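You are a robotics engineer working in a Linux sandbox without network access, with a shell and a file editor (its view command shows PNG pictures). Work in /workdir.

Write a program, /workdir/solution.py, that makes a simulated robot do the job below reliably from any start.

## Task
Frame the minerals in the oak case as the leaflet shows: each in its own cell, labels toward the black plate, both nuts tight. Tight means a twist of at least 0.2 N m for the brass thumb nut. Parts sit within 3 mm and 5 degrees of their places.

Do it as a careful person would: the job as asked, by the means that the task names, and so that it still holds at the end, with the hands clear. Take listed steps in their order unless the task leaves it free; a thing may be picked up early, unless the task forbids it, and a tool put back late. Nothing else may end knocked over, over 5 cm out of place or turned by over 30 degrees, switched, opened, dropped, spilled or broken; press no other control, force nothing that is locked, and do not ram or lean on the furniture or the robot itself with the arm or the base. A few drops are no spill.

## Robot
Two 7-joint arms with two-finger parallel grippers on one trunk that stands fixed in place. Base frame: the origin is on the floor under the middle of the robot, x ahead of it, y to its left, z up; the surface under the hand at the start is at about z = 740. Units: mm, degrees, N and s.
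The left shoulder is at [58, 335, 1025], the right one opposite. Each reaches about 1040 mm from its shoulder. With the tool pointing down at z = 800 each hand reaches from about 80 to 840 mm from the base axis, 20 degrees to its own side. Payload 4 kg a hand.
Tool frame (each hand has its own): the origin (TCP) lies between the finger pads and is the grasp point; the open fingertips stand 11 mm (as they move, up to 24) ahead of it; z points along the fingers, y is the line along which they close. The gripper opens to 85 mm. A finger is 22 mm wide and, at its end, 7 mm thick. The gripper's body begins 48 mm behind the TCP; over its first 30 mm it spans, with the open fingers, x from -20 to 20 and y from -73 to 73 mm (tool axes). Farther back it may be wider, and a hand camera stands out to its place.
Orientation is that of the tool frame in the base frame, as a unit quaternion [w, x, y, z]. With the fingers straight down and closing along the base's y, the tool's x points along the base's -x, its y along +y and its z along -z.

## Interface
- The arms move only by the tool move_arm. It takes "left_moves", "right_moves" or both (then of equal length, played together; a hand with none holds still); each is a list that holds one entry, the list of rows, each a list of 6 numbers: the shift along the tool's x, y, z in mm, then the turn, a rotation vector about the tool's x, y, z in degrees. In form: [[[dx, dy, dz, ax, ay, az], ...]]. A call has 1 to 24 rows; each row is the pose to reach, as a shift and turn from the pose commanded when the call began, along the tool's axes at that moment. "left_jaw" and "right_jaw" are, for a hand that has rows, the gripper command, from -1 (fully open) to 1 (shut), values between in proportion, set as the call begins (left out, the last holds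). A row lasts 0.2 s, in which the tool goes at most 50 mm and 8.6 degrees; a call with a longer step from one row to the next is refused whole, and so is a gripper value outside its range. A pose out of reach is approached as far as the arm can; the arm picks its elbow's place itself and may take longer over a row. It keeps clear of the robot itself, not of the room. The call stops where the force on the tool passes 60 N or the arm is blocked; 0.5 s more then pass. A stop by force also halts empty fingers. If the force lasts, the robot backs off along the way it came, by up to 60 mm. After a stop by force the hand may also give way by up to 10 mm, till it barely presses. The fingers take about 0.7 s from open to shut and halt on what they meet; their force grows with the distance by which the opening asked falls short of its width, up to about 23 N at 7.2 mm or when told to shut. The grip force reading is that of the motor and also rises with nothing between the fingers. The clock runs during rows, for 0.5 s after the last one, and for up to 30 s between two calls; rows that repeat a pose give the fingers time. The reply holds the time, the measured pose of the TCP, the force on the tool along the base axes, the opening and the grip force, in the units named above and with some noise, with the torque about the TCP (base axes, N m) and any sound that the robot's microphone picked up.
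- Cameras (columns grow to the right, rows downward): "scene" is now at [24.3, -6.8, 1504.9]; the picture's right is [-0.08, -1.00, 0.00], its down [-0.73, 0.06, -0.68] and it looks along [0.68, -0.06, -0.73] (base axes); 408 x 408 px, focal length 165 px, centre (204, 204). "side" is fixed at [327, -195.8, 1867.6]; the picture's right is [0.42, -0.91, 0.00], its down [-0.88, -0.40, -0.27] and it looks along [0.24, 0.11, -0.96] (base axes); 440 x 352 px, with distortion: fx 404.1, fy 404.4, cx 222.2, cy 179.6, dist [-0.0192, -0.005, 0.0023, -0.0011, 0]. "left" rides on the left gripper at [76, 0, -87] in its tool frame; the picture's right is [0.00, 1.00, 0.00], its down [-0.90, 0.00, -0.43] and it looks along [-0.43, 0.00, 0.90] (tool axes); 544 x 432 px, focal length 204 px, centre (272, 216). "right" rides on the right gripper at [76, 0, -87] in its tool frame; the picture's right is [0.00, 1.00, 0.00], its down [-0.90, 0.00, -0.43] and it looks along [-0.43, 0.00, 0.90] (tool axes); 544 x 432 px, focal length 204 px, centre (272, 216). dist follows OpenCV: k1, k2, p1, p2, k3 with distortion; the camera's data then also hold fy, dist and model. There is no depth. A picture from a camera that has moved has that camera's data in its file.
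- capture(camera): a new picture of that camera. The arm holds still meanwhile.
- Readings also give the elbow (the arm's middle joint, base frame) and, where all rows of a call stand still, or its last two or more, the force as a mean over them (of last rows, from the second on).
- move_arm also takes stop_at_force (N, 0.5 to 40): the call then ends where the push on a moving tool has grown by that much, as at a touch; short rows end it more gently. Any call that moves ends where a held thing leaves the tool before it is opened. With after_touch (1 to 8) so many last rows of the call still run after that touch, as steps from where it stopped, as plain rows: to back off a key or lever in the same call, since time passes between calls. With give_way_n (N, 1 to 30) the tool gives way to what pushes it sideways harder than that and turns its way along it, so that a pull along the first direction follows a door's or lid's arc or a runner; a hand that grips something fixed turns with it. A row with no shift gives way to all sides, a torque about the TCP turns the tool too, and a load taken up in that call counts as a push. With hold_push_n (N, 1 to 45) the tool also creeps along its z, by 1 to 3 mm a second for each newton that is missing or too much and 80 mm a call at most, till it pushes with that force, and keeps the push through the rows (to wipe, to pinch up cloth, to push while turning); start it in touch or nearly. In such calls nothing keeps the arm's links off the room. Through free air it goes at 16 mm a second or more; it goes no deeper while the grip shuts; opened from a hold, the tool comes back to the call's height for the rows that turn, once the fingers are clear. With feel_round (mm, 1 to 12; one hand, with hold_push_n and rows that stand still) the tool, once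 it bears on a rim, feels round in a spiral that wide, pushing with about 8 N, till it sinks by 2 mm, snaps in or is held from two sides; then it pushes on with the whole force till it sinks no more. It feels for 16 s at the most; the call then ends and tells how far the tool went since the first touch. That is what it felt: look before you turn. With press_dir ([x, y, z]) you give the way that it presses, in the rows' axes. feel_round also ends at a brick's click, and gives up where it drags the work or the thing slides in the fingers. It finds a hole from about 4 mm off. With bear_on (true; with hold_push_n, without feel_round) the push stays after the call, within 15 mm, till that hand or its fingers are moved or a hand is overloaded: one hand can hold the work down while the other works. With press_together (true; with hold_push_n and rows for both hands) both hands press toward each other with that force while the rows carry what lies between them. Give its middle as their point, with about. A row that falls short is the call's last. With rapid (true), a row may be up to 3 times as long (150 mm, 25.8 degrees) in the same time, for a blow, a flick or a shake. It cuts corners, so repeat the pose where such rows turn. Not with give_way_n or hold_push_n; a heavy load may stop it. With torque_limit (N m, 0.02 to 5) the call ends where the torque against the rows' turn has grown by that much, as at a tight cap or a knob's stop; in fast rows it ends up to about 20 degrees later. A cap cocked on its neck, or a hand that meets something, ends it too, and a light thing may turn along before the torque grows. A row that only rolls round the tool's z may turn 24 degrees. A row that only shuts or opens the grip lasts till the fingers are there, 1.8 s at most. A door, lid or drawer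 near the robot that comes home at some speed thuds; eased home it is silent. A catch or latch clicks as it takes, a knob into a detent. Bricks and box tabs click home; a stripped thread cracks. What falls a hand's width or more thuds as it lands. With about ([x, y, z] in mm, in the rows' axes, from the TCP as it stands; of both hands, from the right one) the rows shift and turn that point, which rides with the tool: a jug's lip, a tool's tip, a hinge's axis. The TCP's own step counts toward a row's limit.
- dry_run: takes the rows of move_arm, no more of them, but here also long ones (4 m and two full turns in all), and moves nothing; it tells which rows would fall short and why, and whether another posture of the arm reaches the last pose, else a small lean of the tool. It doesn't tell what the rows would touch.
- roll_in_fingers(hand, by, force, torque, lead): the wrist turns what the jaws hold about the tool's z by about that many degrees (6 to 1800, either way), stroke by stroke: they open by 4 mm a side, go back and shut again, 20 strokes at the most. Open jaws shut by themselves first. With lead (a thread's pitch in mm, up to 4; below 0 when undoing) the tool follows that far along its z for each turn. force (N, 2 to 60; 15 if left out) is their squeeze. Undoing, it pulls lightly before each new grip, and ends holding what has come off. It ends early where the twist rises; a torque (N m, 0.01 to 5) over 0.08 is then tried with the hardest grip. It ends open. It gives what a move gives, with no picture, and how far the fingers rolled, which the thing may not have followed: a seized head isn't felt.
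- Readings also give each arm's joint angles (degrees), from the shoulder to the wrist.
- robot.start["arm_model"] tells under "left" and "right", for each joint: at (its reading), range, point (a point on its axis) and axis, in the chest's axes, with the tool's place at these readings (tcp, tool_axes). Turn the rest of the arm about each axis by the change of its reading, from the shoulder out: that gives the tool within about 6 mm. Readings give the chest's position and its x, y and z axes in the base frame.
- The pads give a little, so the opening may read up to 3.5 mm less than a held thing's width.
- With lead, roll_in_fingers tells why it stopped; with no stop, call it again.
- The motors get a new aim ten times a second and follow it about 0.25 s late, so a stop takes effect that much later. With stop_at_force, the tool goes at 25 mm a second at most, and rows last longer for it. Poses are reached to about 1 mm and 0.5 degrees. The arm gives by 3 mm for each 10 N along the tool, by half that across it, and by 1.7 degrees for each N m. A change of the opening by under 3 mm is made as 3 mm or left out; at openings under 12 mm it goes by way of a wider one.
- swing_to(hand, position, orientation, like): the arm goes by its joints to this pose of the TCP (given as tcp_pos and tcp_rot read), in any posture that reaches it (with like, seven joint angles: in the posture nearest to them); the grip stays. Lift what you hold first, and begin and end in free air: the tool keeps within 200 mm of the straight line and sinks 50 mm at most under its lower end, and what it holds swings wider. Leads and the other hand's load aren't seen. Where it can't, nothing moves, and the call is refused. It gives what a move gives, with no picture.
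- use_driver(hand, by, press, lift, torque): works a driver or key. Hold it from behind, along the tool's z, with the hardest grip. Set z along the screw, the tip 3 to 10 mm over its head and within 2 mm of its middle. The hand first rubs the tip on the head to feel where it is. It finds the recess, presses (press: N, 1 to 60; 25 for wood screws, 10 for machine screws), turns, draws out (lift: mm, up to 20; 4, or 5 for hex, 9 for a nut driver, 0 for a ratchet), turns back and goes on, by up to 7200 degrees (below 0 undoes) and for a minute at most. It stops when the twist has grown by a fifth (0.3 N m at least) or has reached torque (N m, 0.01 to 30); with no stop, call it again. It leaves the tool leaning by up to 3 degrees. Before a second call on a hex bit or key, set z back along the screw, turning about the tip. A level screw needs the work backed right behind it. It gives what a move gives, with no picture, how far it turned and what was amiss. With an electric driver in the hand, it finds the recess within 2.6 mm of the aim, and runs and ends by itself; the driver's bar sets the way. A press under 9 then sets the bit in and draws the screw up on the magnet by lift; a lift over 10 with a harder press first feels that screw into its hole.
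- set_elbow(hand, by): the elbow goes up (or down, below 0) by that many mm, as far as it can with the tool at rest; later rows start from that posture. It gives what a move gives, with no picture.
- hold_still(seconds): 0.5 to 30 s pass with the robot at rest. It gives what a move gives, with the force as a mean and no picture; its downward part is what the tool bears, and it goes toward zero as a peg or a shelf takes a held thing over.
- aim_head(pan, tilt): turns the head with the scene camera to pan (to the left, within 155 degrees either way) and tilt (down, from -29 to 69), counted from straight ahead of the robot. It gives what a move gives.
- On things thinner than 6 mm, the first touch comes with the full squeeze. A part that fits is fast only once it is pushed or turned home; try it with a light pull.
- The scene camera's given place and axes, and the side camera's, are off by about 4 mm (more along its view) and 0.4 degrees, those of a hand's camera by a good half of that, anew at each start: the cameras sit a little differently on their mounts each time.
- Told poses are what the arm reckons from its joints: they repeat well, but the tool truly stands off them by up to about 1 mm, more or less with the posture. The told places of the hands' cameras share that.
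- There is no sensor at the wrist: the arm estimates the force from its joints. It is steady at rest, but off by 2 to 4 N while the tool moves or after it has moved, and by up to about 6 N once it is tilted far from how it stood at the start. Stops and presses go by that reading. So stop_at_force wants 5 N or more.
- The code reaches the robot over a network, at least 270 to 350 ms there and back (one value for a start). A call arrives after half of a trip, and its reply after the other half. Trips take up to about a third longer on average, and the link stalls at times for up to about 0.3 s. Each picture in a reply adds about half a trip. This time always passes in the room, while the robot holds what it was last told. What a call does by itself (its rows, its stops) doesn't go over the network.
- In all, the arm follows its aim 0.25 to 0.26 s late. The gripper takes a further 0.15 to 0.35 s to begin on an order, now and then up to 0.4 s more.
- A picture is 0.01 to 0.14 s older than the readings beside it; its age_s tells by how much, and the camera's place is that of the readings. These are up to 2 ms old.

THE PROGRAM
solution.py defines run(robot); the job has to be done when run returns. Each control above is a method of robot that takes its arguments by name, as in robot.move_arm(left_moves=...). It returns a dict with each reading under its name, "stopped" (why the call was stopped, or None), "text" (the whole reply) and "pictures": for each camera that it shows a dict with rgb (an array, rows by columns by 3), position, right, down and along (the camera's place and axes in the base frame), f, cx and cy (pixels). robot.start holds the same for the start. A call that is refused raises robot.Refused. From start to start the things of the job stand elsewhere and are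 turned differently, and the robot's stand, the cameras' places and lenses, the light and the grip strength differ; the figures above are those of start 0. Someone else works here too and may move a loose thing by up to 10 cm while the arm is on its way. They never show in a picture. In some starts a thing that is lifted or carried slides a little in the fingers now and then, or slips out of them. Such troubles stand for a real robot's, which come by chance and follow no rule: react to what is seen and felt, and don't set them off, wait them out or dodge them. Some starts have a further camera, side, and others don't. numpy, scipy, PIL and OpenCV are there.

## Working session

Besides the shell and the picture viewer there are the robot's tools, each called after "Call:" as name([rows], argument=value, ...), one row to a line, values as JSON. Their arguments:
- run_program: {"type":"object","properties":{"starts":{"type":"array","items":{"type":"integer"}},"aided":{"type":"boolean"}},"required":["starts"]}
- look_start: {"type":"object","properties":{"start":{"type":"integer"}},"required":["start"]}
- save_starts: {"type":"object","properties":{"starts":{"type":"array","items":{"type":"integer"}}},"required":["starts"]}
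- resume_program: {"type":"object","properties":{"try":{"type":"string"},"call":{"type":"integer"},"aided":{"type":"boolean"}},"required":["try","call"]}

Start 0 reads:
time: 0.0
left_tcp_pos: [496.1, 222.3, 1051.9]
left_tcp_rot: [0.0, 0.0, 1.0, 0.0]
left_ft_force: [0.0, 0.0, 0.0]
left_ft_torque: [0.0, 0.0, 0.0]
left_gripper_width: 85.1
left_finger_force: 0.1
left_joint angles: [-22.4, 30.7, -60.9, 80.2, 26.7, 84.3, 142.5]
left_elbow: [250.9, 418.1, 1388.9]
right_tcp_pos: [431.5, -160.4, 1052.6]
right_tcp_rot: [0.001, 0.001, 1.0, 0.001]
right_ft_force: [0.0, 0.0, 0.0]
right_ft_torque: [0.0, 0.0, 0.0]
right_gripper_width: 85.1
right_finger_force: 0.0
right_joint angles: [-2.0, 17.3, -35.6, 88.2, 10.2, 77.7, 145.3]
right_elbow: [182.1, -341.0, 1428.1]
chest position: [-0.1, -0.0, 1024.6]
chest axes: [[1.0, -0.0003, 0.0], [0.0003, 1.0, 0.0], [0.0, 0.0, 1.0]]
head pan, tilt: [-4.8, 47.1]
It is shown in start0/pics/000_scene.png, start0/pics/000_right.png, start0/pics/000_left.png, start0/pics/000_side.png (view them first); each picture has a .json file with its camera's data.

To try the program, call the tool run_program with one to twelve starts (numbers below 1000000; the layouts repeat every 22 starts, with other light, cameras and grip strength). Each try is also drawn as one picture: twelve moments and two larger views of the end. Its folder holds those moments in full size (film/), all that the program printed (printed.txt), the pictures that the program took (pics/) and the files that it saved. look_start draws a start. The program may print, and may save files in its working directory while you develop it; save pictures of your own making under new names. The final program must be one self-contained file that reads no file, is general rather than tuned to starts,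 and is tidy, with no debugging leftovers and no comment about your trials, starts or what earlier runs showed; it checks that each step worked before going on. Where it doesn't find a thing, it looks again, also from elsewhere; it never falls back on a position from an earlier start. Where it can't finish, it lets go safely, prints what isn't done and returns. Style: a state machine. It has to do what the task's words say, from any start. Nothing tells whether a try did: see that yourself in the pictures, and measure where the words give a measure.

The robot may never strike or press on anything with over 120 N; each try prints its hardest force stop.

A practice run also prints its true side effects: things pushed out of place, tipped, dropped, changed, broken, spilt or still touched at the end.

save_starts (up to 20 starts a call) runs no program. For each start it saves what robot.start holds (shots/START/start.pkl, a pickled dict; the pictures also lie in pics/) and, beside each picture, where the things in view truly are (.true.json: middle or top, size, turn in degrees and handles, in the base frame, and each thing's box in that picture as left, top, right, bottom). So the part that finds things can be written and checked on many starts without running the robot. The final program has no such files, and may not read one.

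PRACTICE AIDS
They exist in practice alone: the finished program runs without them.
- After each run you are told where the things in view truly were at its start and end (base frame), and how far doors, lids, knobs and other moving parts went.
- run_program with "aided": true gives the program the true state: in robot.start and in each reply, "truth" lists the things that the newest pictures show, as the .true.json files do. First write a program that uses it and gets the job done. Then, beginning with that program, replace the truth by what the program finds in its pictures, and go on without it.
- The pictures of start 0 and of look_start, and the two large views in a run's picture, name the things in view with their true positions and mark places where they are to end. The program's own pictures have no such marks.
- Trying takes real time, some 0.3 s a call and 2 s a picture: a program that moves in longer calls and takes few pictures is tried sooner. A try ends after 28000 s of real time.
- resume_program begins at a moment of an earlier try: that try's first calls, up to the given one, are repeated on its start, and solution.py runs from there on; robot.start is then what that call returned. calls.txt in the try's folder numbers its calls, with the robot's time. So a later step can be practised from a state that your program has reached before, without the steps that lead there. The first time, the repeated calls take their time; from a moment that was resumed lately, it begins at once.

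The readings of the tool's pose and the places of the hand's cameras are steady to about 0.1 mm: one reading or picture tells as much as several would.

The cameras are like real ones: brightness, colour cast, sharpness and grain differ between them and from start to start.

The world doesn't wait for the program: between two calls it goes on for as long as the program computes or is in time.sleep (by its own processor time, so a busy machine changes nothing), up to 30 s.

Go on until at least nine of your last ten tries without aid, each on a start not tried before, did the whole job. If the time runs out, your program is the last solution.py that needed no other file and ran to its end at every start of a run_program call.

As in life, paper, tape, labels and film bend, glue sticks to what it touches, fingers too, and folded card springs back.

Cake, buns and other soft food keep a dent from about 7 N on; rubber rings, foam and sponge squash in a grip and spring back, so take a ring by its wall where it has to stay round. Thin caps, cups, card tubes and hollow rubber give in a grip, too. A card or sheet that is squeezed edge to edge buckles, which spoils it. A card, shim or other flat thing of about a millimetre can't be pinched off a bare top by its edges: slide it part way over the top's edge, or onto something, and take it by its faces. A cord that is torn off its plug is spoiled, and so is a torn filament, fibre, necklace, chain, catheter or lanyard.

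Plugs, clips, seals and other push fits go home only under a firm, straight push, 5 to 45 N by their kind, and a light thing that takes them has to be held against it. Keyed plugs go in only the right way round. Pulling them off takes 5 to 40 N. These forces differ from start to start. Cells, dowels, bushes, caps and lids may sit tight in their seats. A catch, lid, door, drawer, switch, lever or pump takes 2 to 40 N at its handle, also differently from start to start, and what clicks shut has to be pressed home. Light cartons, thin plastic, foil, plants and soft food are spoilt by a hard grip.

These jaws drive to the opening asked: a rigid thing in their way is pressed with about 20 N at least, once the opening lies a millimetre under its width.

```bash
cd /workdir; ls -laR . | head -50; cat start0/pics/*.json; nproc; free -g
```

```text
.:
total 16
drwxr-xr-x  4 agent agent 4096 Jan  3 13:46 .
drwxr-xr-x 22 root  root  4096 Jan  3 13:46 ..
drwxr-xr-x  2 agent agent 4096 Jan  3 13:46 pics
drwxr-xr-x  3 agent agent 4096 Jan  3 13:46 start0

./pics:
total 8
drwxr-xr-x 2 agent agent 4096 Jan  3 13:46 .
drwxr-xr-x 4 agent agent 4096 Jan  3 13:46 ..

./start0:
total 12
drwxr-xr-x 3 agent agent 4096 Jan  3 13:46 .
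drwxr-xr-x 4 agent agent 4096 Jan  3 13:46 ..
drwxr-xr-x 2 agent agent 4096 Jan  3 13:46 pics

./start0/pics:
total 1180
drwxr-xr-x 2 agent agent   4096 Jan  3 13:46 .
drwxr-xr-x 3 agent agent   4096 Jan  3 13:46 ..
-rw-r--r-- 1 agent agent    195 Jan  1  1970 000_left.json
-rw-r--r-- 1 agent agent 369954 Jan  1  1970 000_left.png
-rw-r--r-- 1 agent agent    194 Jan  1  1970 000_right.json
-rw-r--r-- 1 agent agent 340604 Jan  1  1970 000_right.png
-rw-r--r-- 1 agent agent    193 Jan  1  1970 000_scene.json
-rw-r--r-- 1 agent agent 228957 Jan  1  1970 000_scene.png
-rw-r--r-- 1 agent agent    276 Jan  1  1970 000_side.json
-rw-r--r-- 1 agent agent 237017 Jan  1  1970 000_side.png
{"position": [420.9, 223.3, 1139.9], "right": [-0.0002, 1.0, -0.0005], "down": [0.9019, 0.0003, 0.4321], "along": [0.4321, -0.0004, -0.9019], "f": 204.3, "cx": 272.0, "cy": 216.0, "age_s": 0.126}{"position": [356.3, -160.0, 1139.3], "right": [0.0012, 1.0, 0.0015], "down": [0.9017, -0.0016, 0.4324], "along": [0.4324, 0.0007, -0.9017], "f": 204.3, "cx": 272.0, "cy": 216.0, "age_s": 0.105}{"position": [24.3, -6.8, 1504.9], "right": [-0.0842, -0.9964, 0.0], "down": [-0.73, 0.0617, -0.6806], "along": [0.6782, -0.0573, -0.7326], "f": 165.2, "cx": 204.0, "cy": 204.0, "age_s": 0.108}{"position": [327.0, -195.8, 1867.6], "right": [0.4173, -0.9088, 0.0], "down": [-0.8756, -0.4021, -0.2675], "along": [0.2431, 0.1116, -0.9636], "f": 404.1, "cx": 222.2, "cy": 179.6, "fy": 404.4, "dist": [-0.0192, -0.005, 0.0023, -0.0011, 0], "model": "radial", "age_s": 0.113}2
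               total        used        free      shared  buff/cache   available
Mem:               3           0           3           0           0           3
Swap:              0           0           0
```

View /workdir/start0/pics/000_scene.png

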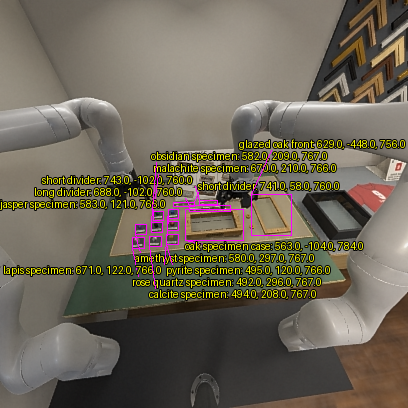

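View /workdir/start0/pics/000_right.png

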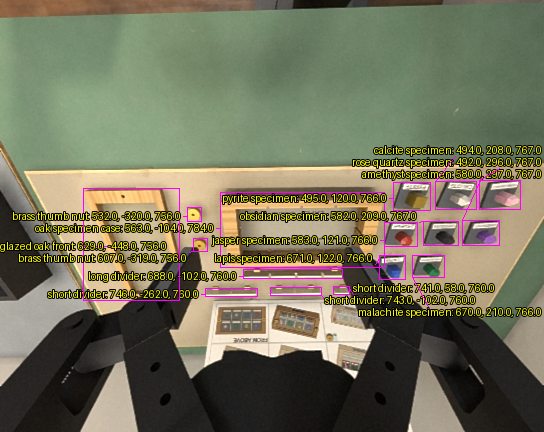

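View /workdir/start0/pics/000_left.png

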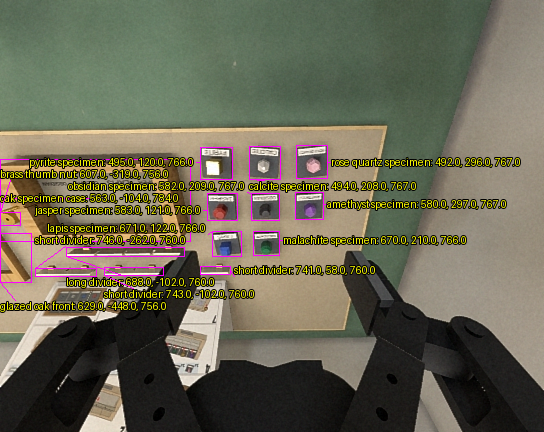

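View /workdir/start0/pics/000_side.png

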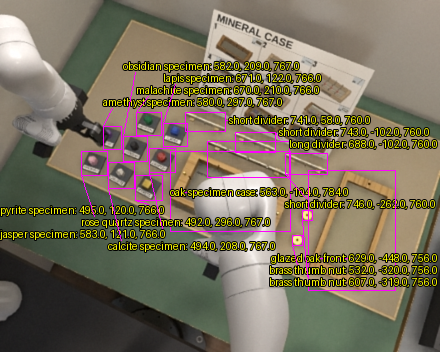

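Call:
save_starts(starts=[0,1,2,3,4,5,6,7,8,9,10,11,12,13,14,15,16,17,18,19])

```text
shots/0: start.pkl, pics/000_scene.true.json, pics/000_right.true.json, pics/000_left.true.json, pics/000_side.true.json
shots/1: start.pkl, pics/000_scene.true.json, pics/000_right.true.json, pics/000_left.true.json, pics/000_side.true.json
shots/2: start.pkl, pics/000_scene.true.json, pics/000_right.true.json, pics/000_left.true.json, pics/000_side.true.json
shots/3: start.pkl, pics/000_scene.true.json, pics/000_right.true.json, pics/000_left.true.json, pics/000_side.true.json
shots/4: start.pkl, pics/000_scene.true.json, pics/000_right.true.json, pics/000_left.true.json, pics/000_side.true.json
shots/5: start.pkl, pics/000_scene.true.json, pics/000_right.true.json, pics/000_left.true.json, pics/000_side.true.json
shots/6: start.pkl, pics/000_scene.true.json, pics/000_right.true.json, pics/000_left.true.json, pics/000_side.true.json
shots/7: start.pkl, pics/000_scene.true.json, pics/000_right.true.json, pics/000_left.true.json, pics/000_side.true.json
shots/8: start.pkl, pics/000_scene.true.json, pics/000_right.true.json, pics/000_left.true.json, pics/000_side.true.json
shots/9: start.pkl, pics/000_scene.true.json, pics/000_right.true.json, pics/000_left.true.json, pics/000_side.true.json
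shots/10: start.pkl, pics/000_scene.true.json, pics/000_right.true.json, pics/000_left.true.json, pics/000_side.true.json
shots/11: start.pkl, pics/000_scene.true.json, pics/000_right.true.json, pics/000_left.true.json, pics/000_side.true.json
shots/12: start.pkl, pics/000_scene.true.json, pics/000_right.true.json, pics/000_left.true.json, pics/000_side.true.json
shots/13: start.pkl, pics/000_scene.true.json, pics/000_right.true.json, pics/000_left.true.json, pics/000_side.true.json
shots/14: start.pkl, pics/000_scene.true.json, pics/000_right.true.json, pics/000_left.true.json, pics/000_side.true.json
shots/15: start.pkl, pics/000_scene.true.json, pics/000_right.true.json, pics/000_left.true.json, pics/000_side.true.json
shots/16: start.pkl, pics/000_scene.true.json, pics/000_right.true.json, pics/000_left.true.json, pics/000_side.true.json
shots/17: start.pkl, pics/000_scene.true.json, pics/000_right.true.json, pics/000_left.true.json, pics/000_side.true.json
shots/18: start.pkl, pics/000_scene.true.json, pics/000_right.true.json, pics/000_left.true.json, pics/000_side.true.json
shots/19: start.pkl, pics/000_scene.true.json, pics/000_right.true.json, pics/000_left.true.json, pics/000_side.true.json
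```

Call:
save_starts(starts=[20,21,22,23,24,25,44,45])

```text
shots/20: start.pkl, pics/000_scene.true.json, pics/000_right.true.json, pics/000_left.true.json, pics/000_side.true.json
shots/21: start.pkl, pics/000_scene.true.json, pics/000_right.true.json, pics/000_left.true.json, pics/000_side.true.json
shots/22: start.pkl, pics/000_scene.true.json, pics/000_right.true.json, pics/000_left.true.json, pics/000_side.true.json
shots/23: start.pkl, pics/000_scene.true.json, pics/000_right.true.json, pics/000_left.true.json, pics/000_side.true.json
shots/24: start.pkl, pics/000_scene.true.json, pics/000_right.true.json, pics/000_left.true.json, pics/000_side.true.json
shots/25: start.pkl, pics/000_scene.true.json, pics/000_right.true.json, pics/000_left.true.json, pics/000_side.true.json
shots/44: start.pkl, pics/000_scene.true.json, pics/000_right.true.json, pics/000_left.true.json, pics/000_side.true.json
shots/45: start.pkl, pics/000_scene.true.json, pics/000_right.true.json, pics/000_left.true.json, pics/000_side.true.json
```

```bash
cd /workdir; ls shots/0 shots/0/pics; python3 -c "
import json,glob
for f in sorted(glob.glob('shots/0/pics/*.true.json')):
    print(f); 
    d=json.load(open(f))
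    if 'right' in f: print(json.dumps(d))
import pickle
s=pickle.load(open('shots/0/start.pkl','rb'))
for k,v in s.items():
    if k!='pictures': print(k,':',v)
for k,v in s['pictures'].items(): print(k,{a:(b if a!='rgb' else b.shape) for a,b in v.items()})
"
```

```text
shots/0:
pics
start.pkl

shots/0/pics:
000_left.json
000_left.png
000_left.true.json
000_right.json
000_right.png
000_right.true.json
000_scene.json
000_scene.png
000_scene.true.json
000_side.json
000_side.png
000_side.true.json
shots/0/pics/000_left.true.json
shots/0/pics/000_right.true.json
{"time_s": 0.0, "things": [{"name": "oak specimen case", "centre": [563.0, -104.0, 784.0], "size": [296.0, 148.0, 71.0], "yaw": -89.0, "tilt": 0, "foot_top_z": [749.0, 820.0], "box": [220, 192, 384, 267]}, {"name": "long divider", "centre": [688.0, -102.0, 760.0], "size": [251.0, 4.0, 22.0], "yaw": -89.0, "tilt": 0, "foot_top_z": [749.0, 771.0], "box": [243, 269, 342, 278]}, {"name": "short divider", "centre": [741.0, 58.0, 760.0], "size": [127.0, 4.0, 22.0], "yaw": -89.0, "tilt": 0, "foot_top_z": [749.0, 771.0], "box": [333, 286, 349, 294]}, {"name": "short divider", "centre": [743.0, -102.0, 760.0], "size": [127.0, 4.0, 22.0], "yaw": -89.0, "tilt": 0, "foot_top_z": [749.0, 771.0], "box": [270, 287, 321, 295]}, {"name": "short divider", "centre": [746.0, -262.0, 760.0], "size": [127.0, 4.0, 22.0], "yaw": -89.0, "tilt": 0, "foot_top_z": [749.0, 771.0], "box": [205, 288, 257, 296]}, {"name": "amethyst specimen", "centre": [580.0, 297.0, 767.0], "size": [55.0, 55.0, 37.0], "yaw": -86.0, "tilt": 0, "foot_top_z": [749.0, 786.0], "box": [462, 220, 499, 245]}, {"name": "pyrite specimen", "centre": [495.0, 120.0, 766.0], "size": [55.0, 55.0, 34.0], "yaw": -93.0, "tilt": 0, "foot_top_z": [749.0, 783.0], "box": [393, 182, 430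, 210]}, {"name": "malachite specimen", "centre": [670.0, 210.0, 766.0], "size": [55.0, 55.0, 35.0], "yaw": -87.0, "tilt": 0, "foot_top_z": [749.0, 784.0], "box": [412, 255, 444, 277]}, {"name": "rose quartz specimen", "centre": [492.0, 296.0, 767.0], "size": [55.0, 55.0, 36.0], "yaw": -84.0, "tilt": 0, "foot_top_z": [749.0, 785.0], "box": [479, 180, 520, 209]}, {"name": "jasper specimen", "centre": [583.0, 121.0, 766.0], "size": [55.0, 55.0, 35.0], "yaw": -91.0, "tilt": 0, "foot_top_z": [749.0, 784.0], "box": [384, 222, 417, 246]}, {"name": "lapis specimen", "centre": [671.0, 122.0, 766.0], "size": [55.0, 55.0, 35.0], "yaw": -85.0, "tilt": 0, "foot_top_z": [749.0, 784.0], "box": [379, 255, 405, 279]}, {"name": "calcite specimen", "centre": [494.0, 208.0, 767.0], "size": [55.0, 55.0, 37.0], "yaw": -94.0, "tilt": 0, "foot_top_z": [749.0, 786.0], "box": [435, 181, 476, 209]}, {"name": "obsidian specimen", "centre": [582.0, 209.0, 767.0], "size": [55.0, 55.0, 36.0], "yaw": -88.0, "tilt": 0, "foot_top_z": [749.0, 785.0], "box": [423, 221, 458, 245]}, {"name": "glazed oak front", "centre": [629.0, -448.0, 756.0], "size": [296.0, 148.0, 14.0], "yaw": 1.0, "tilt": 0, "foot_top_z": [749.0, 763.0], "box": [83, 188, 179, 300]}, {"name": "brass thumb nut", "centre": [532.0, -320.0, 756.0], "size": [26.0, 25.0, 15.0], "yaw": -89.0, "tilt": 0, "foot_top_z": [749.0, 764.0], "box": [187, 207, 201, 221]}, {"name": "brass thumb nut", "centre": [607.0, -319.0, 756.0], "size": [26.0, 25.0, 15.0], "yaw": -89.0, "tilt": 0, "foot_top_z": [749.0, 764.0], "box": [193, 238, 207, 251]}]}
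shots/0/pics/000_scene.true.json
shots/0/pics/000_side.true.json
stopped : None
text : time: 0.0
left_tcp_pos: [496.1, 222.3, 1051.9]
left_tcp_rot: [0.0, 0.0, 1.0, 0.0]
left_ft_force: [0.0, 0.0, 0.0]
left_ft_torque: [0.0, 0.0, 0.0]
left_gripper_width: 85.1
left_finger_force: 0.1
left_joint angles: [-22.4, 30.7, -60.9, 80.2, 26.7, 84.3, 142.5]
left_elbow: [250.9, 418.1, 1388.9]
right_tcp_pos: [431.5, -160.4, 1052.6]
right_tcp_rot: [0.001, 0.001, 1.0, 0.001]
right_ft_force: [0.0, 0.0, 0.0]
right_ft_torque: [0.0, 0.0, 0.0]
right_gripper_width: 85.1
right_finger_force: 0.0
right_joint angles: [-2.0, 17.3, -35.6, 88.2, 10.2, 77.7, 145.3]
right_elbow: [182.1, -341.0, 1428.1]
chest position: [-0.1, -0.0, 1024.6]
chest axes: [[1.0, -0.0003, 0.0], [0.0003, 1.0, 0.0], [0.0, 0.0, 1.0]]
head pan, tilt: [-4.8, 47.1]
time : 0.0
left_tcp_pos : [496.1, 222.3, 1051.9]
left_tcp_rot : [0.0, 0.0, 1.0, 0.0]
left_ft_force : [0.0, 0.0, 0.0]
left_ft_torque : [0.0, 0.0, 0.0]
left_gripper_width : 85.1
left_finger_force : 0.1
left_joint angles : [-22.4, 30.7, -60.9, 80.2, 26.7, 84.3, 142.5]
left_elbow : [250.9, 418.1, 1388.9]
right_tcp_pos : [431.5, -160.4, 1052.6]
right_tcp_rot : [0.001, 0.001, 1.0, 0.001]
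right_ft_force : [0.0, 0.0, 0.0]
right_ft_torque : [0.0, 0.0, 0.0]
right_gripper_width : 85.1
right_finger_force : 0.0
right_joint angles : [-2.0, 17.3, -35.6, 88.2, 10.2, 77.7, 145.3]
right_elbow : [182.1, -341.0, 1428.1]
chest position : [-0.1, -0.0, 1024.6]
chest axes : [[1.0, -0.0003, 0.0], [0.0003, 1.0, 0.0], [0.0, 0.0, 1.0]]
head pan, tilt : [-4.8, 47.1]
arm_model : {'left': {'at': [-22.41, 30.75, -60.95, 80.19, 26.69, 84.31, 142.46], 'range': [[-175.0, 175.0], [-126.0, 126.0], [-175.0, 175.0], [2.0, 145.0], [-175.0, 175.0], [-117.0, 117.0], [-175.0, 175.0]], 'point': [[60.0, 330.0, -128.4], [58.0, 335.0, 0.0], [155.0, 381.9, 180.8], [251.2, 418.2, 364.5], [412.4, 287.1, 346.8], [495.9, 222.8, 336.4], [495.9, 222.5, 169.0]], 'axis': [[0.0, 0.0, -1.0], [-0.3813, 0.9245, 0.0], [0.4727, 0.1949, 0.8594], [0.5094, 0.7354, -0.4469], [0.7891, -0.6063, -0.0983], [0.6093, 0.793, 0.0], [0.0007, -0.0006, -1.0]], 'slides': [False, False, False, False, False, False, False], 'tcp': [496.0, 222.5, 26.9], 'tool_axes': [[-1.0, 0.0, -0.0007], [0.0, 1.0, -0.0006], [0.0007, -0.0006, -1.0]]}, 'right': {'at': [-1.96, 17.35, -35.61, 88.18, 10.2, 77.66, 145.35], 'range': [[-175.0, 175.0], [-126.0, 126.0], [-175.0, 175.0], [2.0, 145.0], [-175.0, 175.0], [-117.0, 117.0], [-175.0, 175.0]], 'point': [[60.0, -330.0, -128.4], [59.8, -335.4, 0.0], [122.3, -343.9, 200.8], [181.6, -340.7, 402.7], [345.9, -219.8, 359.6], [431.1, -160.9, 337.2], [431.2, -160.5, 169.7]], 'axis': [[0.0, 0.0, 1.0], [0.0342, 0.9994, 0.0], [-0.298, 0.0102, -0.9545], [-0.5276, 0.8315, 0.1736], [-0.8045, -0.5548, 0.212], [-0.5676, 0.8233, 0.0006], [-0.0011, -0.0015, 1.0]], 'slides': [False, False, False, False, False, False, False], 'tcp': [431.3, -160.3, 27.7], 'tool_axes': [[-1.0, 0.0012, -0.0011], [0.0012, 1.0, 0.0015],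 [0.0011, 0.0015, -1.0]]}}
scene {'position': array([  24.3,   -6.8, 1504.9]), 'right': array([-0.0842, -0.9964,  0.    ]), 'down': array([-0.73  ,  0.0617, -0.6806]), 'along': array([ 0.6782, -0.0573, -0.7326]), 'f': 165.2, 'cx': 204.0, 'cy': 204.0, 'age_s': 0.108, 'rgb': (408, 408, 3)}
right {'position': array([ 356.3, -160. , 1139.3]), 'right': array([0.0012, 1.    , 0.0015]), 'down': array([ 0.9017, -0.0016,  0.4324]), 'along': array([ 4.324e-01,  7.000e-04, -9.017e-01]), 'f': 204.3, 'cx': 272.0, 'cy': 216.0, 'age_s': 0.105, 'rgb': (432, 544, 3)}
left {'position': array([ 420.9,  223.3, 1139.9]), 'right': array([-2.e-04,  1.e+00, -5.e-04]), 'down': array([9.019e-01, 3.000e-04, 4.321e-01]), 'along': array([ 4.321e-01, -4.000e-04, -9.019e-01]), 'f': 204.3, 'cx': 272.0, 'cy': 216.0, 'age_s': 0.126, 'rgb': (432, 544, 3)}
side {'position': array([ 327. , -195.8, 1867.6]), 'right': array([ 0.4173, -0.9088,  0.    ]), 'down': array([-0.8756, -0.4021, -0.2675]), 'along': array([ 0.2431,  0.1116, -0.9636]), 'f': 404.1, 'cx': 222.2, 'cy': 179.6, 'fy': 404.4, 'dist': array([-0.0192, -0.005 ,  0.0023, -0.0011,  0.    ]), 'model': 'radial', 'age_s': 0.113, 'rgb': (352, 440, 3)}
```

```bash
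cd /workdir; mkdir -p v; cat > truth.py <<'E'
import json,glob
def truth(s):
    T=[]
    for f in sorted(glob.glob(f'shots/{s}/pics/*.true.json')):
        for t in json.load(open(f))['things']:
            if not any(u['name']==t['name'] and u['centre']==t['centre'] for u in T): T.append(t)
    return T
E
python3 -c "
from truth import *
import pickle
for s in range(26):
    st=pickle.load(open(f'shots/{s}/start.pkl','rb'))
    print('==',s,list(st['pictures']),st['left_tcp_pos'],st['right_tcp_pos'],st['head pan, tilt'], st['chest position'], [ (k,v['rgb'].shape[:2],v['f']) for k,v in st['pictures'].items()])
    T=truth(s)
    print('  ',' | '.join('%s %d,%d,%d y%d %s'%(t['name'].split()[0][:5],*t['centre'],t['yaw'],t['size'] if t['name'][0:3] in('oak','gla','lon') else '') for t in sorted(T,key=lambda t:t['name'])))
"
python3 -c "
from PIL import Image
import pickle,numpy as np
ims=[]
for s in range(12):
    st=pickle.load(open(f'shots/{s}/start.pkl','rb'))
    ims.append(Image.fromarray(st['pictures']['scene']['rgb']).resize((408,408)))
W=Image.new('RGB',(408*4,408*3))
for i,m in enumerate(ims): W.paste(m,(408*(i%4),408*(i//4)))
W.save('v/a.png')
"
```

```text
== 0 ['scene', 'right', 'left', 'side'] [496.1, 222.3, 1051.9] [431.5, -160.4, 1052.6] [-4.8, 47.1] [-0.1, -0.0, 1024.6] [('scene', (408, 408), 165.2), ('right', (432, 544), 204.3), ('left', (432, 544), 204.3), ('side', (352, 440), 404.1)]
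   ameth 580,297,767 y-86  | brass 532,-320,756 y-89  | brass 607,-319,756 y-89  | calci 494,208,767 y-94  | glaze 629,-448,756 y1 [296.0, 148.0, 14.0] | jaspe 583,121,766 y-91  | lapis 671,122,766 y-85  | long 688,-102,760 y-89 [251.0, 4.0, 22.0] | malac 670,210,766 y-87  | oak 563,-104,784 y-89 [296.0, 148.0, 71.0] | obsid 582,209,767 y-88  | pyrit 495,120,766 y-93  | rose 492,296,767 y-84  | short 741,58,760 y-89  | short 743,-102,760 y-89  | short 746,-262,760 y-89 
== 1 ['scene', 'right', 'left', 'side'] [426.1, 172.7, 1107.7] [438.8, -138.2, 1071.3] [-1.5, 54.7] [-0.1, 0.1, 1024.8] [('scene', (408, 408), 196.1), ('right', (432, 544), 204.3), ('left', (432, 544), 204.3), ('side', (352, 440), 410.1)]
   ameth 581,367,767 y-89  | brass 504,-247,756 y-92  | brass 579,-249,756 y-92  | calci 491,282,767 y-97  | glaze 595,-380,756 y-2 [296.0, 148.0, 14.0] | jaspe 576,191,766 y-94  | lapis 664,188,766 y-88  | long 671,-37,760 y-92 [251.0, 4.0, 22.0] | malac 667,276,766 y-90  | oak 546,-33,784 y-92 [296.0, 148.0, 71.0] | obsid 579,279,767 y-91  | pyrit 488,194,766 y-96  | rose 494,370,767 y-87  | short 731,121,760 y-92  | short 726,-39,760 y-92  | short 721,-199,760 y-92 
== 2 ['scene', 'right', 'left', 'side'] [548.0, 515.7, 1002.0] [374.2, -37.0, 1098.7] [9.5, 38.3] [0.1, -0.0, 1024.9] [('scene', (408, 408), 192.8), ('right', (432, 544), 204.3), ('left', (432, 544), 204.3), ('side', (352, 440), 408.7)]
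   ameth 601,511,767 y-78  | brass 640,-107,756 y-81  | brass 714,-95,756 y-81  | calci 527,410,767 y-86  | glaze 754,-220,756 y9 [296.0, 148.0, 14.0] | jaspe 628,337,766 y-83  | lapis 715,351,766 y-77  | long 764,131,760 y-81 [251.0, 4.0, 22.0] | malac 701,438,766 y-79  | oak 641,111,784 y-81 [296.0, 148.0, 71.0] | obsid 614,424,767 y-80  | pyrit 541,323,766 y-85  | rose 514,497,767 y-76  | short 793,297,760 y-81  | short 818,139,760 y-81  | short 843,-19,760 y-81 
== 3 ['scene', 'right', 'left', 'side'] [431.4, 159.7, 1070.8] [424.8, -176.2, 1071.2] [-5.4, 52.5] [-0.2, 0.0, 1024.8] [('scene', (408, 408), 172.1), ('right', (432, 544), 204.3), ('left', (432, 544), 204.3), ('side', (352, 440), 361.2)]
   ameth 552,350,767 y-83  | brass 542,-269,756 y-86  | brass 617,-263,756 y-86  | calci 471,256,767 y-91  | glaze 647,-391,756 y4 [296.0, 148.0, 14.0] | jaspe 566,175,766 y-88  | lapis 654,181,766 y-82  | long 685,-42,760 y-86 [251.0, 4.0, 22.0] | malac 647,269,766 y-84  | oak 560,-52,784 y-86 [296.0, 148.0, 71.0] | obsid 559,262,767 y-85  | pyrit 478,168,766 y-90  | rose 465,343,767 y-81  | short 727,122,760 y-86  | short 740,-38,760 y-86  | short 752,-197,760 y-86 
== 4 ['scene', 'right', 'left', 'side'] [447.9, 104.0, 1048.5] [474.6, -265.0, 1005.1] [-11.1, 57.4] [0.0, 0.1, 1024.8] [('scene', (408, 408), 189.1), ('right', (432, 544), 204.3), ('left', (432, 544), 204.3), ('side', (352, 440), 315.9)]
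   ameth 576,267,767 y-88  | brass 507,-348,756 y-91  | brass 582,-349,756 y-91  | calci 486,181,767 y-96  | glaze 600,-479,756 y-1 [296.0, 148.0, 14.0] | jaspe 573,91,766 y-93  | lapis 661,90,766 y-87  | long 671,-135,760 y-91 [251.0, 4.0, 22.0] | malac 662,178,766 y-89  | oak 546,-133,784 y-91 [296.0, 148.0, 71.0] | obsid 574,179,767 y-90  | pyrit 485,93,766 y-95  | rose 488,269,767 y-86  | short 729,24,760 y-91  | short 726,-136,760 y-91  | short 723,-296,760 y-91 
== 5 ['scene', 'right', 'left', 'side'] [492.3, 230.0, 1043.9] [425.1, -174.6, 1090.6] [-4.1, 47.6] [0.0, -0.3, 1024.8] [('scene', (408, 408), 185.5), ('right', (432, 544), 204.3), ('left', (432, 544), 204.3), ('side', (352, 440), 405.1)]
   ameth 588,322,767 y-91  | brass 486,-288,756 y-94  | brass 560,-293,756 y-94  | calci 494,241,767 y-99  | glaze 571,-424,756 y-4 [296.0, 148.0, 14.0] | jaspe 575,147,766 y-96  | lapis 663,140,766 y-90  | long 661,-85,760 y-94 [251.0, 4.0, 22.0] | malac 669,228,766 y-92  | oak 536,-76,784 y-94 [296.0, 148.0, 71.0] | obsid 582,234,767 y-93  | pyrit 487,153,766 y-98  | rose 500,329,767 y-89  | short 727,71,760 y-94  | short 716,-89,760 y-94  | short 704,-249,760 y-94 
== 6 ['scene', 'right', 'left', 'side'] [439.0, 138.5, 1058.7] [488.7, -236.5, 1052.9] [-8.9, 59.3] [-0.2, -0.0, 1024.7] [('scene', (408, 408), 165.3), ('right', (432, 544), 204.3), ('left', (432, 544), 204.3), ('side', (352, 440), 411.0)]
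   ameth 613,293,767 y-89  | brass 533,-321,756 y-92  | brass 608,-323,756 y-92  | calci 522,208,767 y-97  | glaze 623,-454,756 y-2 [296.0, 148.0, 14.0] | jaspe 606,117,766 y-94  | lapis 694,114,766 y-88  | long 700,-112,760 y-92 [251.0, 4.0, 22.0] | malac 698,202,766 y-90  | oak 575,-107,784 y-92 [296.0, 148.0, 71.0] | obsid 610,205,767 y-91  | pyrit 519,120,766 y-96  | rose 525,296,767 y-87  | short 761,46,760 y-92  | short 755,-113,760 y-92  | short 749,-273,760 y-92 
== 7 ['scene', 'right', 'left', 'side'] [486.3, 243.7, 1039.5] [491.9, -231.6, 1010.5] [-4.2, 44.5] [-0.0, 0.1, 1024.7] [('scene', (408, 408), 210.0), ('right', (432, 544), 204.3), ('left', (432, 544), 204.3), ('side', (352, 440), 453.1)]
   ameth 550,339,767 y-83  | brass 537,-279,756 y-86  | brass 612,-274,756 y-86  | calci 469,245,767 y-91  | glaze 641,-402,756 y4 [296.0, 148.0, 14.0] | jaspe 563,164,766 y-88  | lapis 651,170,766 y-82  | long 681,-53,760 y-86 [251.0, 4.0, 22.0] | malac 644,258,766 y-84  | oak 556,-62,784 y-86 [296.0, 148.0, 71.0] | obsid 557,252,767 y-85  | pyrit 475,158,766 y-90  | rose 462,333,767 y-81  | short 724,110,760 y-86  | short 736,-49,760 y-86  | short 748,-209,760 y-86 
== 8 ['scene', 'right', 'left', 'side'] [489.6, 236.0, 1067.7] [419.3, -188.1, 1086.7] [-3.8, 50.5] [0.1, -0.1, 1024.8] [('scene', (408, 408), 210.7), ('right', (432, 544), 204.3), ('left', (432, 544), 204.3), ('side', (352, 440), 317.7)]
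   ameth 717,354,767 y-100  | brass 520,-233,756 y-103  | brass 593,-250,756 y-103  | calci 611,288,767 y-108  | glaze 583,-381,756 y-13 [296.0, 148.0, 14.0] | jaspe 677,182,766 y-105  | lapis 762,162,766 y-99  | long 725,-60,760 y-103 [251.0, 4.0, 22.0] | malac 782,248,766 y-101  | oak 603,-32,784 y-103 [296.0, 148.0, 71.0] | obsid 697,268,767 y-102  | pyrit 591,202,766 y-107  | rose 631,374,767 y-98  | short 815,83,760 y-103  | short 778,-73,760 y-103  | short 742,-228,760 y-103 
== 9 ['scene', 'right', 'left', 'side'] [499.3, 214.1, 1006.1] [508.5, -190.9, 1044.6] [-5.9, 53.2] [0.1, -0.2, 1024.7] [('scene', (408, 408), 168.6), ('right', (432, 544), 204.3), ('left', (432, 544), 204.3), ('side', (352, 440), 413.5)]
   ameth 641,353,767 y-89  | brass 564,-261,756 y-92  | brass 639,-264,756 y-92  | calci 550,267,767 y-97  | glaze 655,-394,756 y-2 [296.0, 148.0, 14.0] | jaspe 635,177,766 y-94  | lapis 723,174,766 y-88  | long 731,-51,760 y-92 [251.0, 4.0, 22.0] | malac 726,262,766 y-90  | oak 606,-47,784 y-92 [296.0, 148.0, 71.0] | obsid 638,265,767 y-91  | pyrit 547,179,766 y-96  | rose 553,355,767 y-87  | short 790,107,760 y-92  | short 786,-53,760 y-92  | short 781,-213,760 y-92 
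== 10 ['scene', 'right', 'left', 'side'] [499.9, 378.3, 1080.2] [452.3, -82.3, 1091.2] [6.1, 51.4] [0.0, -0.1, 1024.8] [('scene', (408, 408), 156.9), ('right', (432, 544), 204.3), ('left', (432, 544), 204.3), ('side', (352, 440), 464.6)]
   ameth 551,439,767 y-80  | brass 573,-180,756 y-83  | brass 647,-170,756 y-83  | calci 475,340,767 y-88  | glaze 684,-297,756 y7 [296.0, 148.0, 14.0] | jaspe 574,264,766 y-85  | lapis 661,275,766 y-79  | long 704,54,760 y-83 [251.0, 4.0, 22.0] | malac 650,363,766 y-81  | oak 580,38,784 y-83 [296.0, 148.0, 71.0] | obsid 563,351,767 y-82  | pyrit 487,253,766 y-87  | rose 464,427,767 y-78  | short 738,220,760 y-83  | short 758,61,760 y-83  | short 779,-98,760 y-83 
== 11 ['scene', 'right', 'left', 'side'] [485.8, 244.2, 1050.0] [438.6, -140.0, 1099.0] [-7.5, 58.9] [-0.2, -0.1, 1024.9] [('scene', (408, 408), 184.0), ('right', (432, 544), 204.3), ('left', (432, 544), 204.3), ('side', (352, 440), 405.0)]
   ameth 535,335,767 y-80  | brass 555,-283,756 y-83  | brass 629,-274,756 y-83  | calci 459,237,767 y-88  | glaze 665,-400,756 y7 [296.0, 148.0, 14.0] | jaspe 557,161,766 y-85  | lapis 644,172,766 y-79  | long 686,-50,760 y-83 [251.0, 4.0, 22.0] | malac 633,259,766 y-81  | oak 562,-66,784 y-83 [296.0, 148.0, 71.0] | obsid 546,248,767 y-82  | pyrit 470,149,766 y-87  | rose 448,324,767 y-78  | short 721,116,760 y-83  | short 741,-43,760 y-83  | short 761,-202,760 y-83 
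== 12 ['scene', 'right', 'left', 'side'] [418.4, 192.3, 1105.5] [420.5, -186.4, 1068.1] [-7.8, 46.6] [-0.2, 0.0, 1024.7] [('scene', (408, 408), 167.8), ('right', (432, 544), 204.3), ('left', (432, 544), 204.3), ('side', (352, 440), 400.0)]
   ameth 621,316,767 y-91  | brass 517,-294,756 y-94  | brass 592,-300,756 y-94  | calci 527,235,767 y-99  | glaze 602,-431,756 y-4 [296.0, 148.0, 14.0] | jaspe 608,140,766 y-96  | lapis 696,134,766 y-90  | long 693,-92,760 y-94 [251.0, 4.0, 22.0] | malac 702,222,766 y-92  | oak 568,-82,784 y-94 [296.0, 148.0, 71.0] | obsid 615,228,767 y-93  | pyrit 520,147,766 y-98  | rose 533,323,767 y-89  | short 760,64,760 y-94  | short 748,-96,760 y-94  | short 736,-255,760 y-94 
== 13 ['scene', 'right', 'left', 'side'] [444.5, 118.4, 1049.0] [488.0, -240.6, 1006.4] [-13.2, 51.2] [-0.1, 0.0, 1024.8] [('scene', (408, 408), 195.1), ('right', (432, 544), 204.3), ('left', (432, 544), 204.3), ('side', (352, 440), 424.5)]
   ameth 649,226,767 y-92  | brass 540,-383,756 y-95  | brass 615,-389,756 y-95  | calci 554,146,767 y-100  | glaze 624,-520,756 y-5 [296.0, 148.0, 14.0] | jaspe 634,51,766 y-97  | lapis 722,44,766 y-91  | long 717,-182,760 y-95 [251.0, 4.0, 22.0] | malac 729,131,766 y-93  | oak 593,-171,784 y-95 [296.0, 148.0, 71.0] | obsid 642,139,767 y-94  | pyrit 547,58,766 y-99  | rose 561,234,767 y-90  | short 785,-27,760 y-95  | short 772,-186,760 y-95  | short 759,-346,760 y-95 
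== 14 ['scene', 'right', 'left', 'side'] [514.6, 175.2, 1036.3] [428.2, -167.1, 1079.2] [-1.1, 47.0] [-0.1, 0.0, 1024.8] [('scene', (408, 408), 155.5), ('right', (432, 544), 204.3), ('left', (432, 544), 204.3), ('side', (352, 440), 376.9)]
   ameth 598,331,767 y-86  | brass 551,-286,756 y-89  | brass 626,-285,756 y-89  | calci 511,241,767 y-94  | glaze 648,-415,756 y1 [296.0, 148.0, 14.0] | jaspe 601,155,766 y-91  | lapis 689,156,766 y-85  | long 707,-69,760 y-89 [251.0, 4.0, 22.0] | malac 687,244,766 y-87  | oak 582,-71,784 y-89 [296.0, 148.0, 71.0] | obsid 599,243,767 y-88  | pyrit 513,153,766 y-93  | rose 510,329,767 y-84  | short 759,92,760 y-89  | short 762,-68,760 y-89  | short 765,-228,760 y-89 
== 15 ['scene', 'right', 'left', 'side'] [405.1, 217.5, 1099.7] [508.8, -191.3, 1039.9] [-5.2, 52.6] [-0.0, -0.1, 1025.0] [('scene', (408, 408), 152.8), ('right', (432, 544), 204.3), ('left', (432, 544), 204.3), ('side', (352, 440), 469.3)]
   ameth 609,348,767 y-90  | brass 513,-264,756 y-93  | brass 588,-268,756 y-93  | calci 515,265,767 y-98  | glaze 600,-399,756 y-3 [296.0, 148.0, 14.0] | jaspe 598,172,766 y-95  | lapis 686,167,766 y-89  | long 686,-59,760 y-93 [251.0, 4.0, 22.0] | malac 691,254,766 y-91  | oak 561,-51,784 y-93 [296.0, 148.0, 71.0] | obsid 603,260,767 y-92  | pyrit 510,177,766 y-97  | rose 521,353,767 y-88  | short 751,98,760 y-93  | short 741,-62,760 y-93  | short 731,-222,760 y-93 
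== 16 ['scene', 'right', 'left', 'side'] [426.7, 171.1, 1075.2] [501.0, -209.6, 1002.6] [-7.1, 42.3] [0.0, -0.1, 1024.7] [('scene', (408, 408), 190.4), ('right', (432, 544), 204.3), ('left', (432, 544), 204.3), ('side', (352, 440), 367.9)]
   ameth 677,337,767 y-98  | brass 499,-256,756 y-101  | brass 573,-270,756 y-101  | calci 573,268,767 y-106  | glaze 567,-402,756 y-11 [296.0, 148.0, 14.0] | jaspe 642,164,766 y-103  | lapis 729,147,766 y-97  | long 698,-76,760 y-101 [251.0, 4.0, 22.0] | malac 746,233,766 y-99  | oak 576,-52,784 y-101 [296.0, 148.0, 71.0] | obsid 660,251,767 y-100  | pyrit 556,182,766 y-105  | rose 590,354,767 y-96  | short 783,70,760 y-101  | short 752,-87,760 y-101  | short 721,-244,760 y-101 
== 17 ['scene', 'right', 'left', 'side'] [426.9, 171.5, 1107.5] [410.7, -206.8, 1081.1] [-10.3, 52.9] [0.0, 0.0, 1024.7] [('scene', (408, 408), 198.1), ('right', (432, 544), 204.3), ('left', (432, 544), 204.3), ('side', (352, 440), 464.3)]
   ameth 621,282,767 y-88  | brass 547,-332,756 y-91  | brass 622,-334,756 y-91  | calci 530,196,767 y-96  | glaze 638,-465,756 y-1 [296.0, 148.0, 14.0] | jaspe 616,106,766 y-93  | lapis 704,104,766 y-87  | long 712,-122,760 y-91 [251.0, 4.0, 22.0] | malac 706,192,766 y-89  | oak 587,-118,784 y-91 [296.0, 148.0, 71.0] | obsid 618,194,767 y-90  | pyrit 528,108,766 y-95  | rose 533,284,767 y-86  | short 771,37,760 y-91  | short 767,-123,760 y-91  | short 763,-283,760 y-91 
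== 18 ['scene', 'right', 'left', 'side'] [510.0, 188.9, 1027.0] [473.8, -266.3, 1083.5] [-12.2, 44.3] [0.0, 0.1, 1024.7] [('scene', (408, 408), 177.0), ('right', (432, 544), 204.3), ('left', (432, 544), 204.3), ('side', (352, 440), 466.2)]
   ameth 622,275,767 y-97  | brass 459,-322,756 y-100  | brass 533,-335,756 y-100  | calci 520,203,767 y-105  | glaze 530,-466,756 y-10 [296.0, 148.0, 14.0] | jaspe 592,102,766 y-102  | lapis 678,86,766 y-96  | long 653,-138,760 y-100 [251.0, 4.0, 22.0] | malac 693,173,766 y-98  | oak 530,-116,784 y-100 [296.0, 148.0, 71.0] | obsid 607,188,767 y-99  | pyrit 505,117,766 y-104  | rose 535,290,767 y-95  | short 735,10,760 y-100  | short 707,-147,760 y-100  | short 680,-305,760 y-100 
== 19 ['scene', 'right', 'left', 'side'] [434.4, 150.9, 1051.9] [484.9, -245.4, 1065.6] [-11.9, 43.5] [-0.0, -0.1, 1024.8] [('scene', (408, 408), 203.1), ('right', (432, 544), 204.3), ('left', (432, 544), 204.3), ('side', (352, 440), 348.8)]
   ameth 600,261,767 y-87  | brass 544,-355,756 y-90  | brass 619,-355,756 y-90  | calci 513,173,767 y-95  | glaze 640,-485,756 y0 [296.0, 148.0, 14.0] | jaspe 601,85,766 y-92  | lapis 689,85,766 y-86  | long 704,-140,760 y-90 [251.0, 4.0, 22.0] | malac 689,173,766 y-88  | oak 579,-140,784 y-90 [296.0, 148.0, 71.0] | obsid 601,173,767 y-89  | pyrit 513,85,766 y-94  | rose 512,261,767 y-85  | short 758,20,760 y-90  | short 759,-140,760 y-90  | short 759,-300,760 y-90 
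== 20 ['scene', 'right', 'left', 'side'] [473.5, 266.6, 1033.7] [445.2, -117.3, 1063.7] [7.7, 51.0] [-0.1, -0.0, 1024.7] [('scene', (408, 408), 163.6), ('right', (432, 544), 204.3), ('left', (432, 544), 204.3), ('side', (352, 440), 432.8)]
   ameth 549,429,767 y-81  | brass 551,-190,756 y-84  | brass 626,-183,756 y-84  | calci 470,333,767 y-89  | glaze 658,-310,756 y6 [296.0, 148.0, 14.0] | jaspe 566,254,766 y-86  | lapis 654,262,766 y-80  | long 689,40,760 y-84 [251.0, 4.0, 22.0] | malac 645,350,766 y-82  | oak 565,28,784 y-84 [296.0, 148.0, 71.0] | obsid 557,341,767 y-83  | pyrit 478,245,766 y-88  | rose 461,420,767 y-79  | short 729,204,760 y-84  | short 744,45,760 y-84  | short 760,-114,760 y-84 
== 21 ['scene', 'right', 'left', 'side'] [426.0, 172.1, 1106.5] [501.6, -210.6, 1015.3] [-10.3, 51.5] [-0.1, -0.2, 1024.9] [('scene', (408, 408), 183.9), ('right', (432, 544), 204.3), ('left', (432, 544), 204.3), ('side', (352, 440), 345.5)]
   ameth 649,280,767 y-92  | brass 537,-329,756 y-95  | brass 611,-335,756 y-95  | calci 554,200,767 y-100  | glaze 620,-467,756 y-5 [296.0, 148.0, 14.0] | jaspe 634,104,766 y-97  | lapis 721,97,766 y-91  | long 715,-129,760 y-95 [251.0, 4.0, 22.0] | malac 729,184,766 y-93  | oak 591,-118,784 y-95 [296.0, 148.0, 71.0] | obsid 642,192,767 y-94  | pyrit 546,112,766 y-99  | rose 562,288,767 y-90  | short 784,26,760 y-95  | short 770,-134,760 y-95  | short 756,-293,760 y-95 
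== 22 ['scene', 'right', 'left', 'side'] [505.9, 198.3, 1019.1] [397.3, -231.3, 1100.7] [-8.2, 51.3] [0.0, 0.1, 1024.9] [('scene', (408, 408), 153.1), ('right', (432, 544), 204.3), ('left', (432, 544), 204.3), ('side', (352, 440), 469.3)]
   ameth 580,297,767 y-86  | brass 532,-320,756 y-89  | brass 607,-319,756 y-89  | calci 494,208,767 y-94  | glaze 629,-448,756 y1 [296.0, 148.0, 14.0] | jaspe 583,121,766 y-91  | lapis 671,122,766 y-85  | long 688,-102,760 y-89 [251.0, 4.0, 22.0] | malac 670,210,766 y-87  | oak 563,-104,784 y-89 [296.0, 148.0, 71.0] | obsid 582,209,767 y-88  | pyrit 495,120,766 y-93  | rose 492,296,767 y-84  | short 741,58,760 y-89  | short 743,-102,760 y-89  | short 746,-262,760 y-89 
== 23 ['scene', 'right', 'left', 'side'] [460.7, 287.8, 1096.6] [423.5, -178.9, 1077.7] [-1.4, 42.3] [0.0, 0.0, 1024.8] [('scene', (408, 408), 199.1), ('right', (432, 544), 204.3), ('left', (432, 544), 204.3), ('side', (352, 440), 405.7)]
   ameth 581,367,767 y-89  | brass 504,-247,756 y-92  | brass 579,-249,756 y-92  | calci 491,282,767 y-97  | glaze 595,-380,756 y-2 [296.0, 148.0, 14.0] | jaspe 576,191,766 y-94  | lapis 664,188,766 y-88  | long 671,-37,760 y-92 [251.0, 4.0, 22.0] | malac 667,276,766 y-90  | oak 546,-33,784 y-92 [296.0, 148.0, 71.0] | obsid 579,279,767 y-91  | pyrit 488,194,766 y-96  | rose 494,370,767 y-87  | short 731,121,760 y-92  | short 726,-39,760 y-92  | short 721,-199,760 y-92 
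== 24 ['scene', 'right', 'left', 'side'] [416.4, 349.4, 1106.2] [452.0, -85.1, 1027.0] [8.0, 51.6] [0.1, 0.1, 1024.9] [('scene', (408, 408), 201.9), ('right', (432, 544), 204.3), ('left', (432, 544), 204.3), ('side', (352, 440), 403.2)]
   ameth 601,511,767 y-78  | brass 640,-107,756 y-81  | brass 714,-95,756 y-81  | calci 527,410,767 y-86  | glaze 754,-220,756 y9 [296.0, 148.0, 14.0] | jaspe 628,337,766 y-83  | lapis 715,351,766 y-77  | long 764,131,760 y-81 [251.0, 4.0, 22.0] | malac 701,438,766 y-79  | oak 641,111,784 y-81 [296.0, 148.0, 71.0] | obsid 614,424,767 y-80  | pyrit 541,323,766 y-85  | rose 514,497,767 y-76  | short 793,297,760 y-81  | short 818,139,760 y-81  | short 843,-19,760 y-81 
== 25 ['scene', 'right', 'left', 'side'] [417.5, 192.7, 1099.4] [518.9, -162.5, 1033.6] [-4.3, 60.4] [0.0, 0.2, 1024.9] [('scene', (408, 408), 198.5), ('right', (432, 544), 204.3), ('left', (432, 544), 204.3), ('side', (352, 440), 397.4)]
   ameth 553,350,767 y-83  | brass 542,-269,756 y-86  | brass 617,-263,756 y-86  | calci 472,255,767 y-91  | glaze 647,-391,756 y4 [296.0, 148.0, 14.0] | jaspe 566,174,766 y-88  | lapis 654,181,766 y-82  | long 685,-42,760 y-86 [251.0, 4.0, 22.0] | malac 647,269,766 y-84  | oak 560,-52,784 y-86 [296.0, 148.0, 71.0] | obsid 559,262,767 y-85  | pyrit 478,168,766 y-90  | rose 465,343,767 y-81  | short 728,121,760 y-86  | short 740,-38,760 y-86  | short 752,-198,760 y-86 
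```

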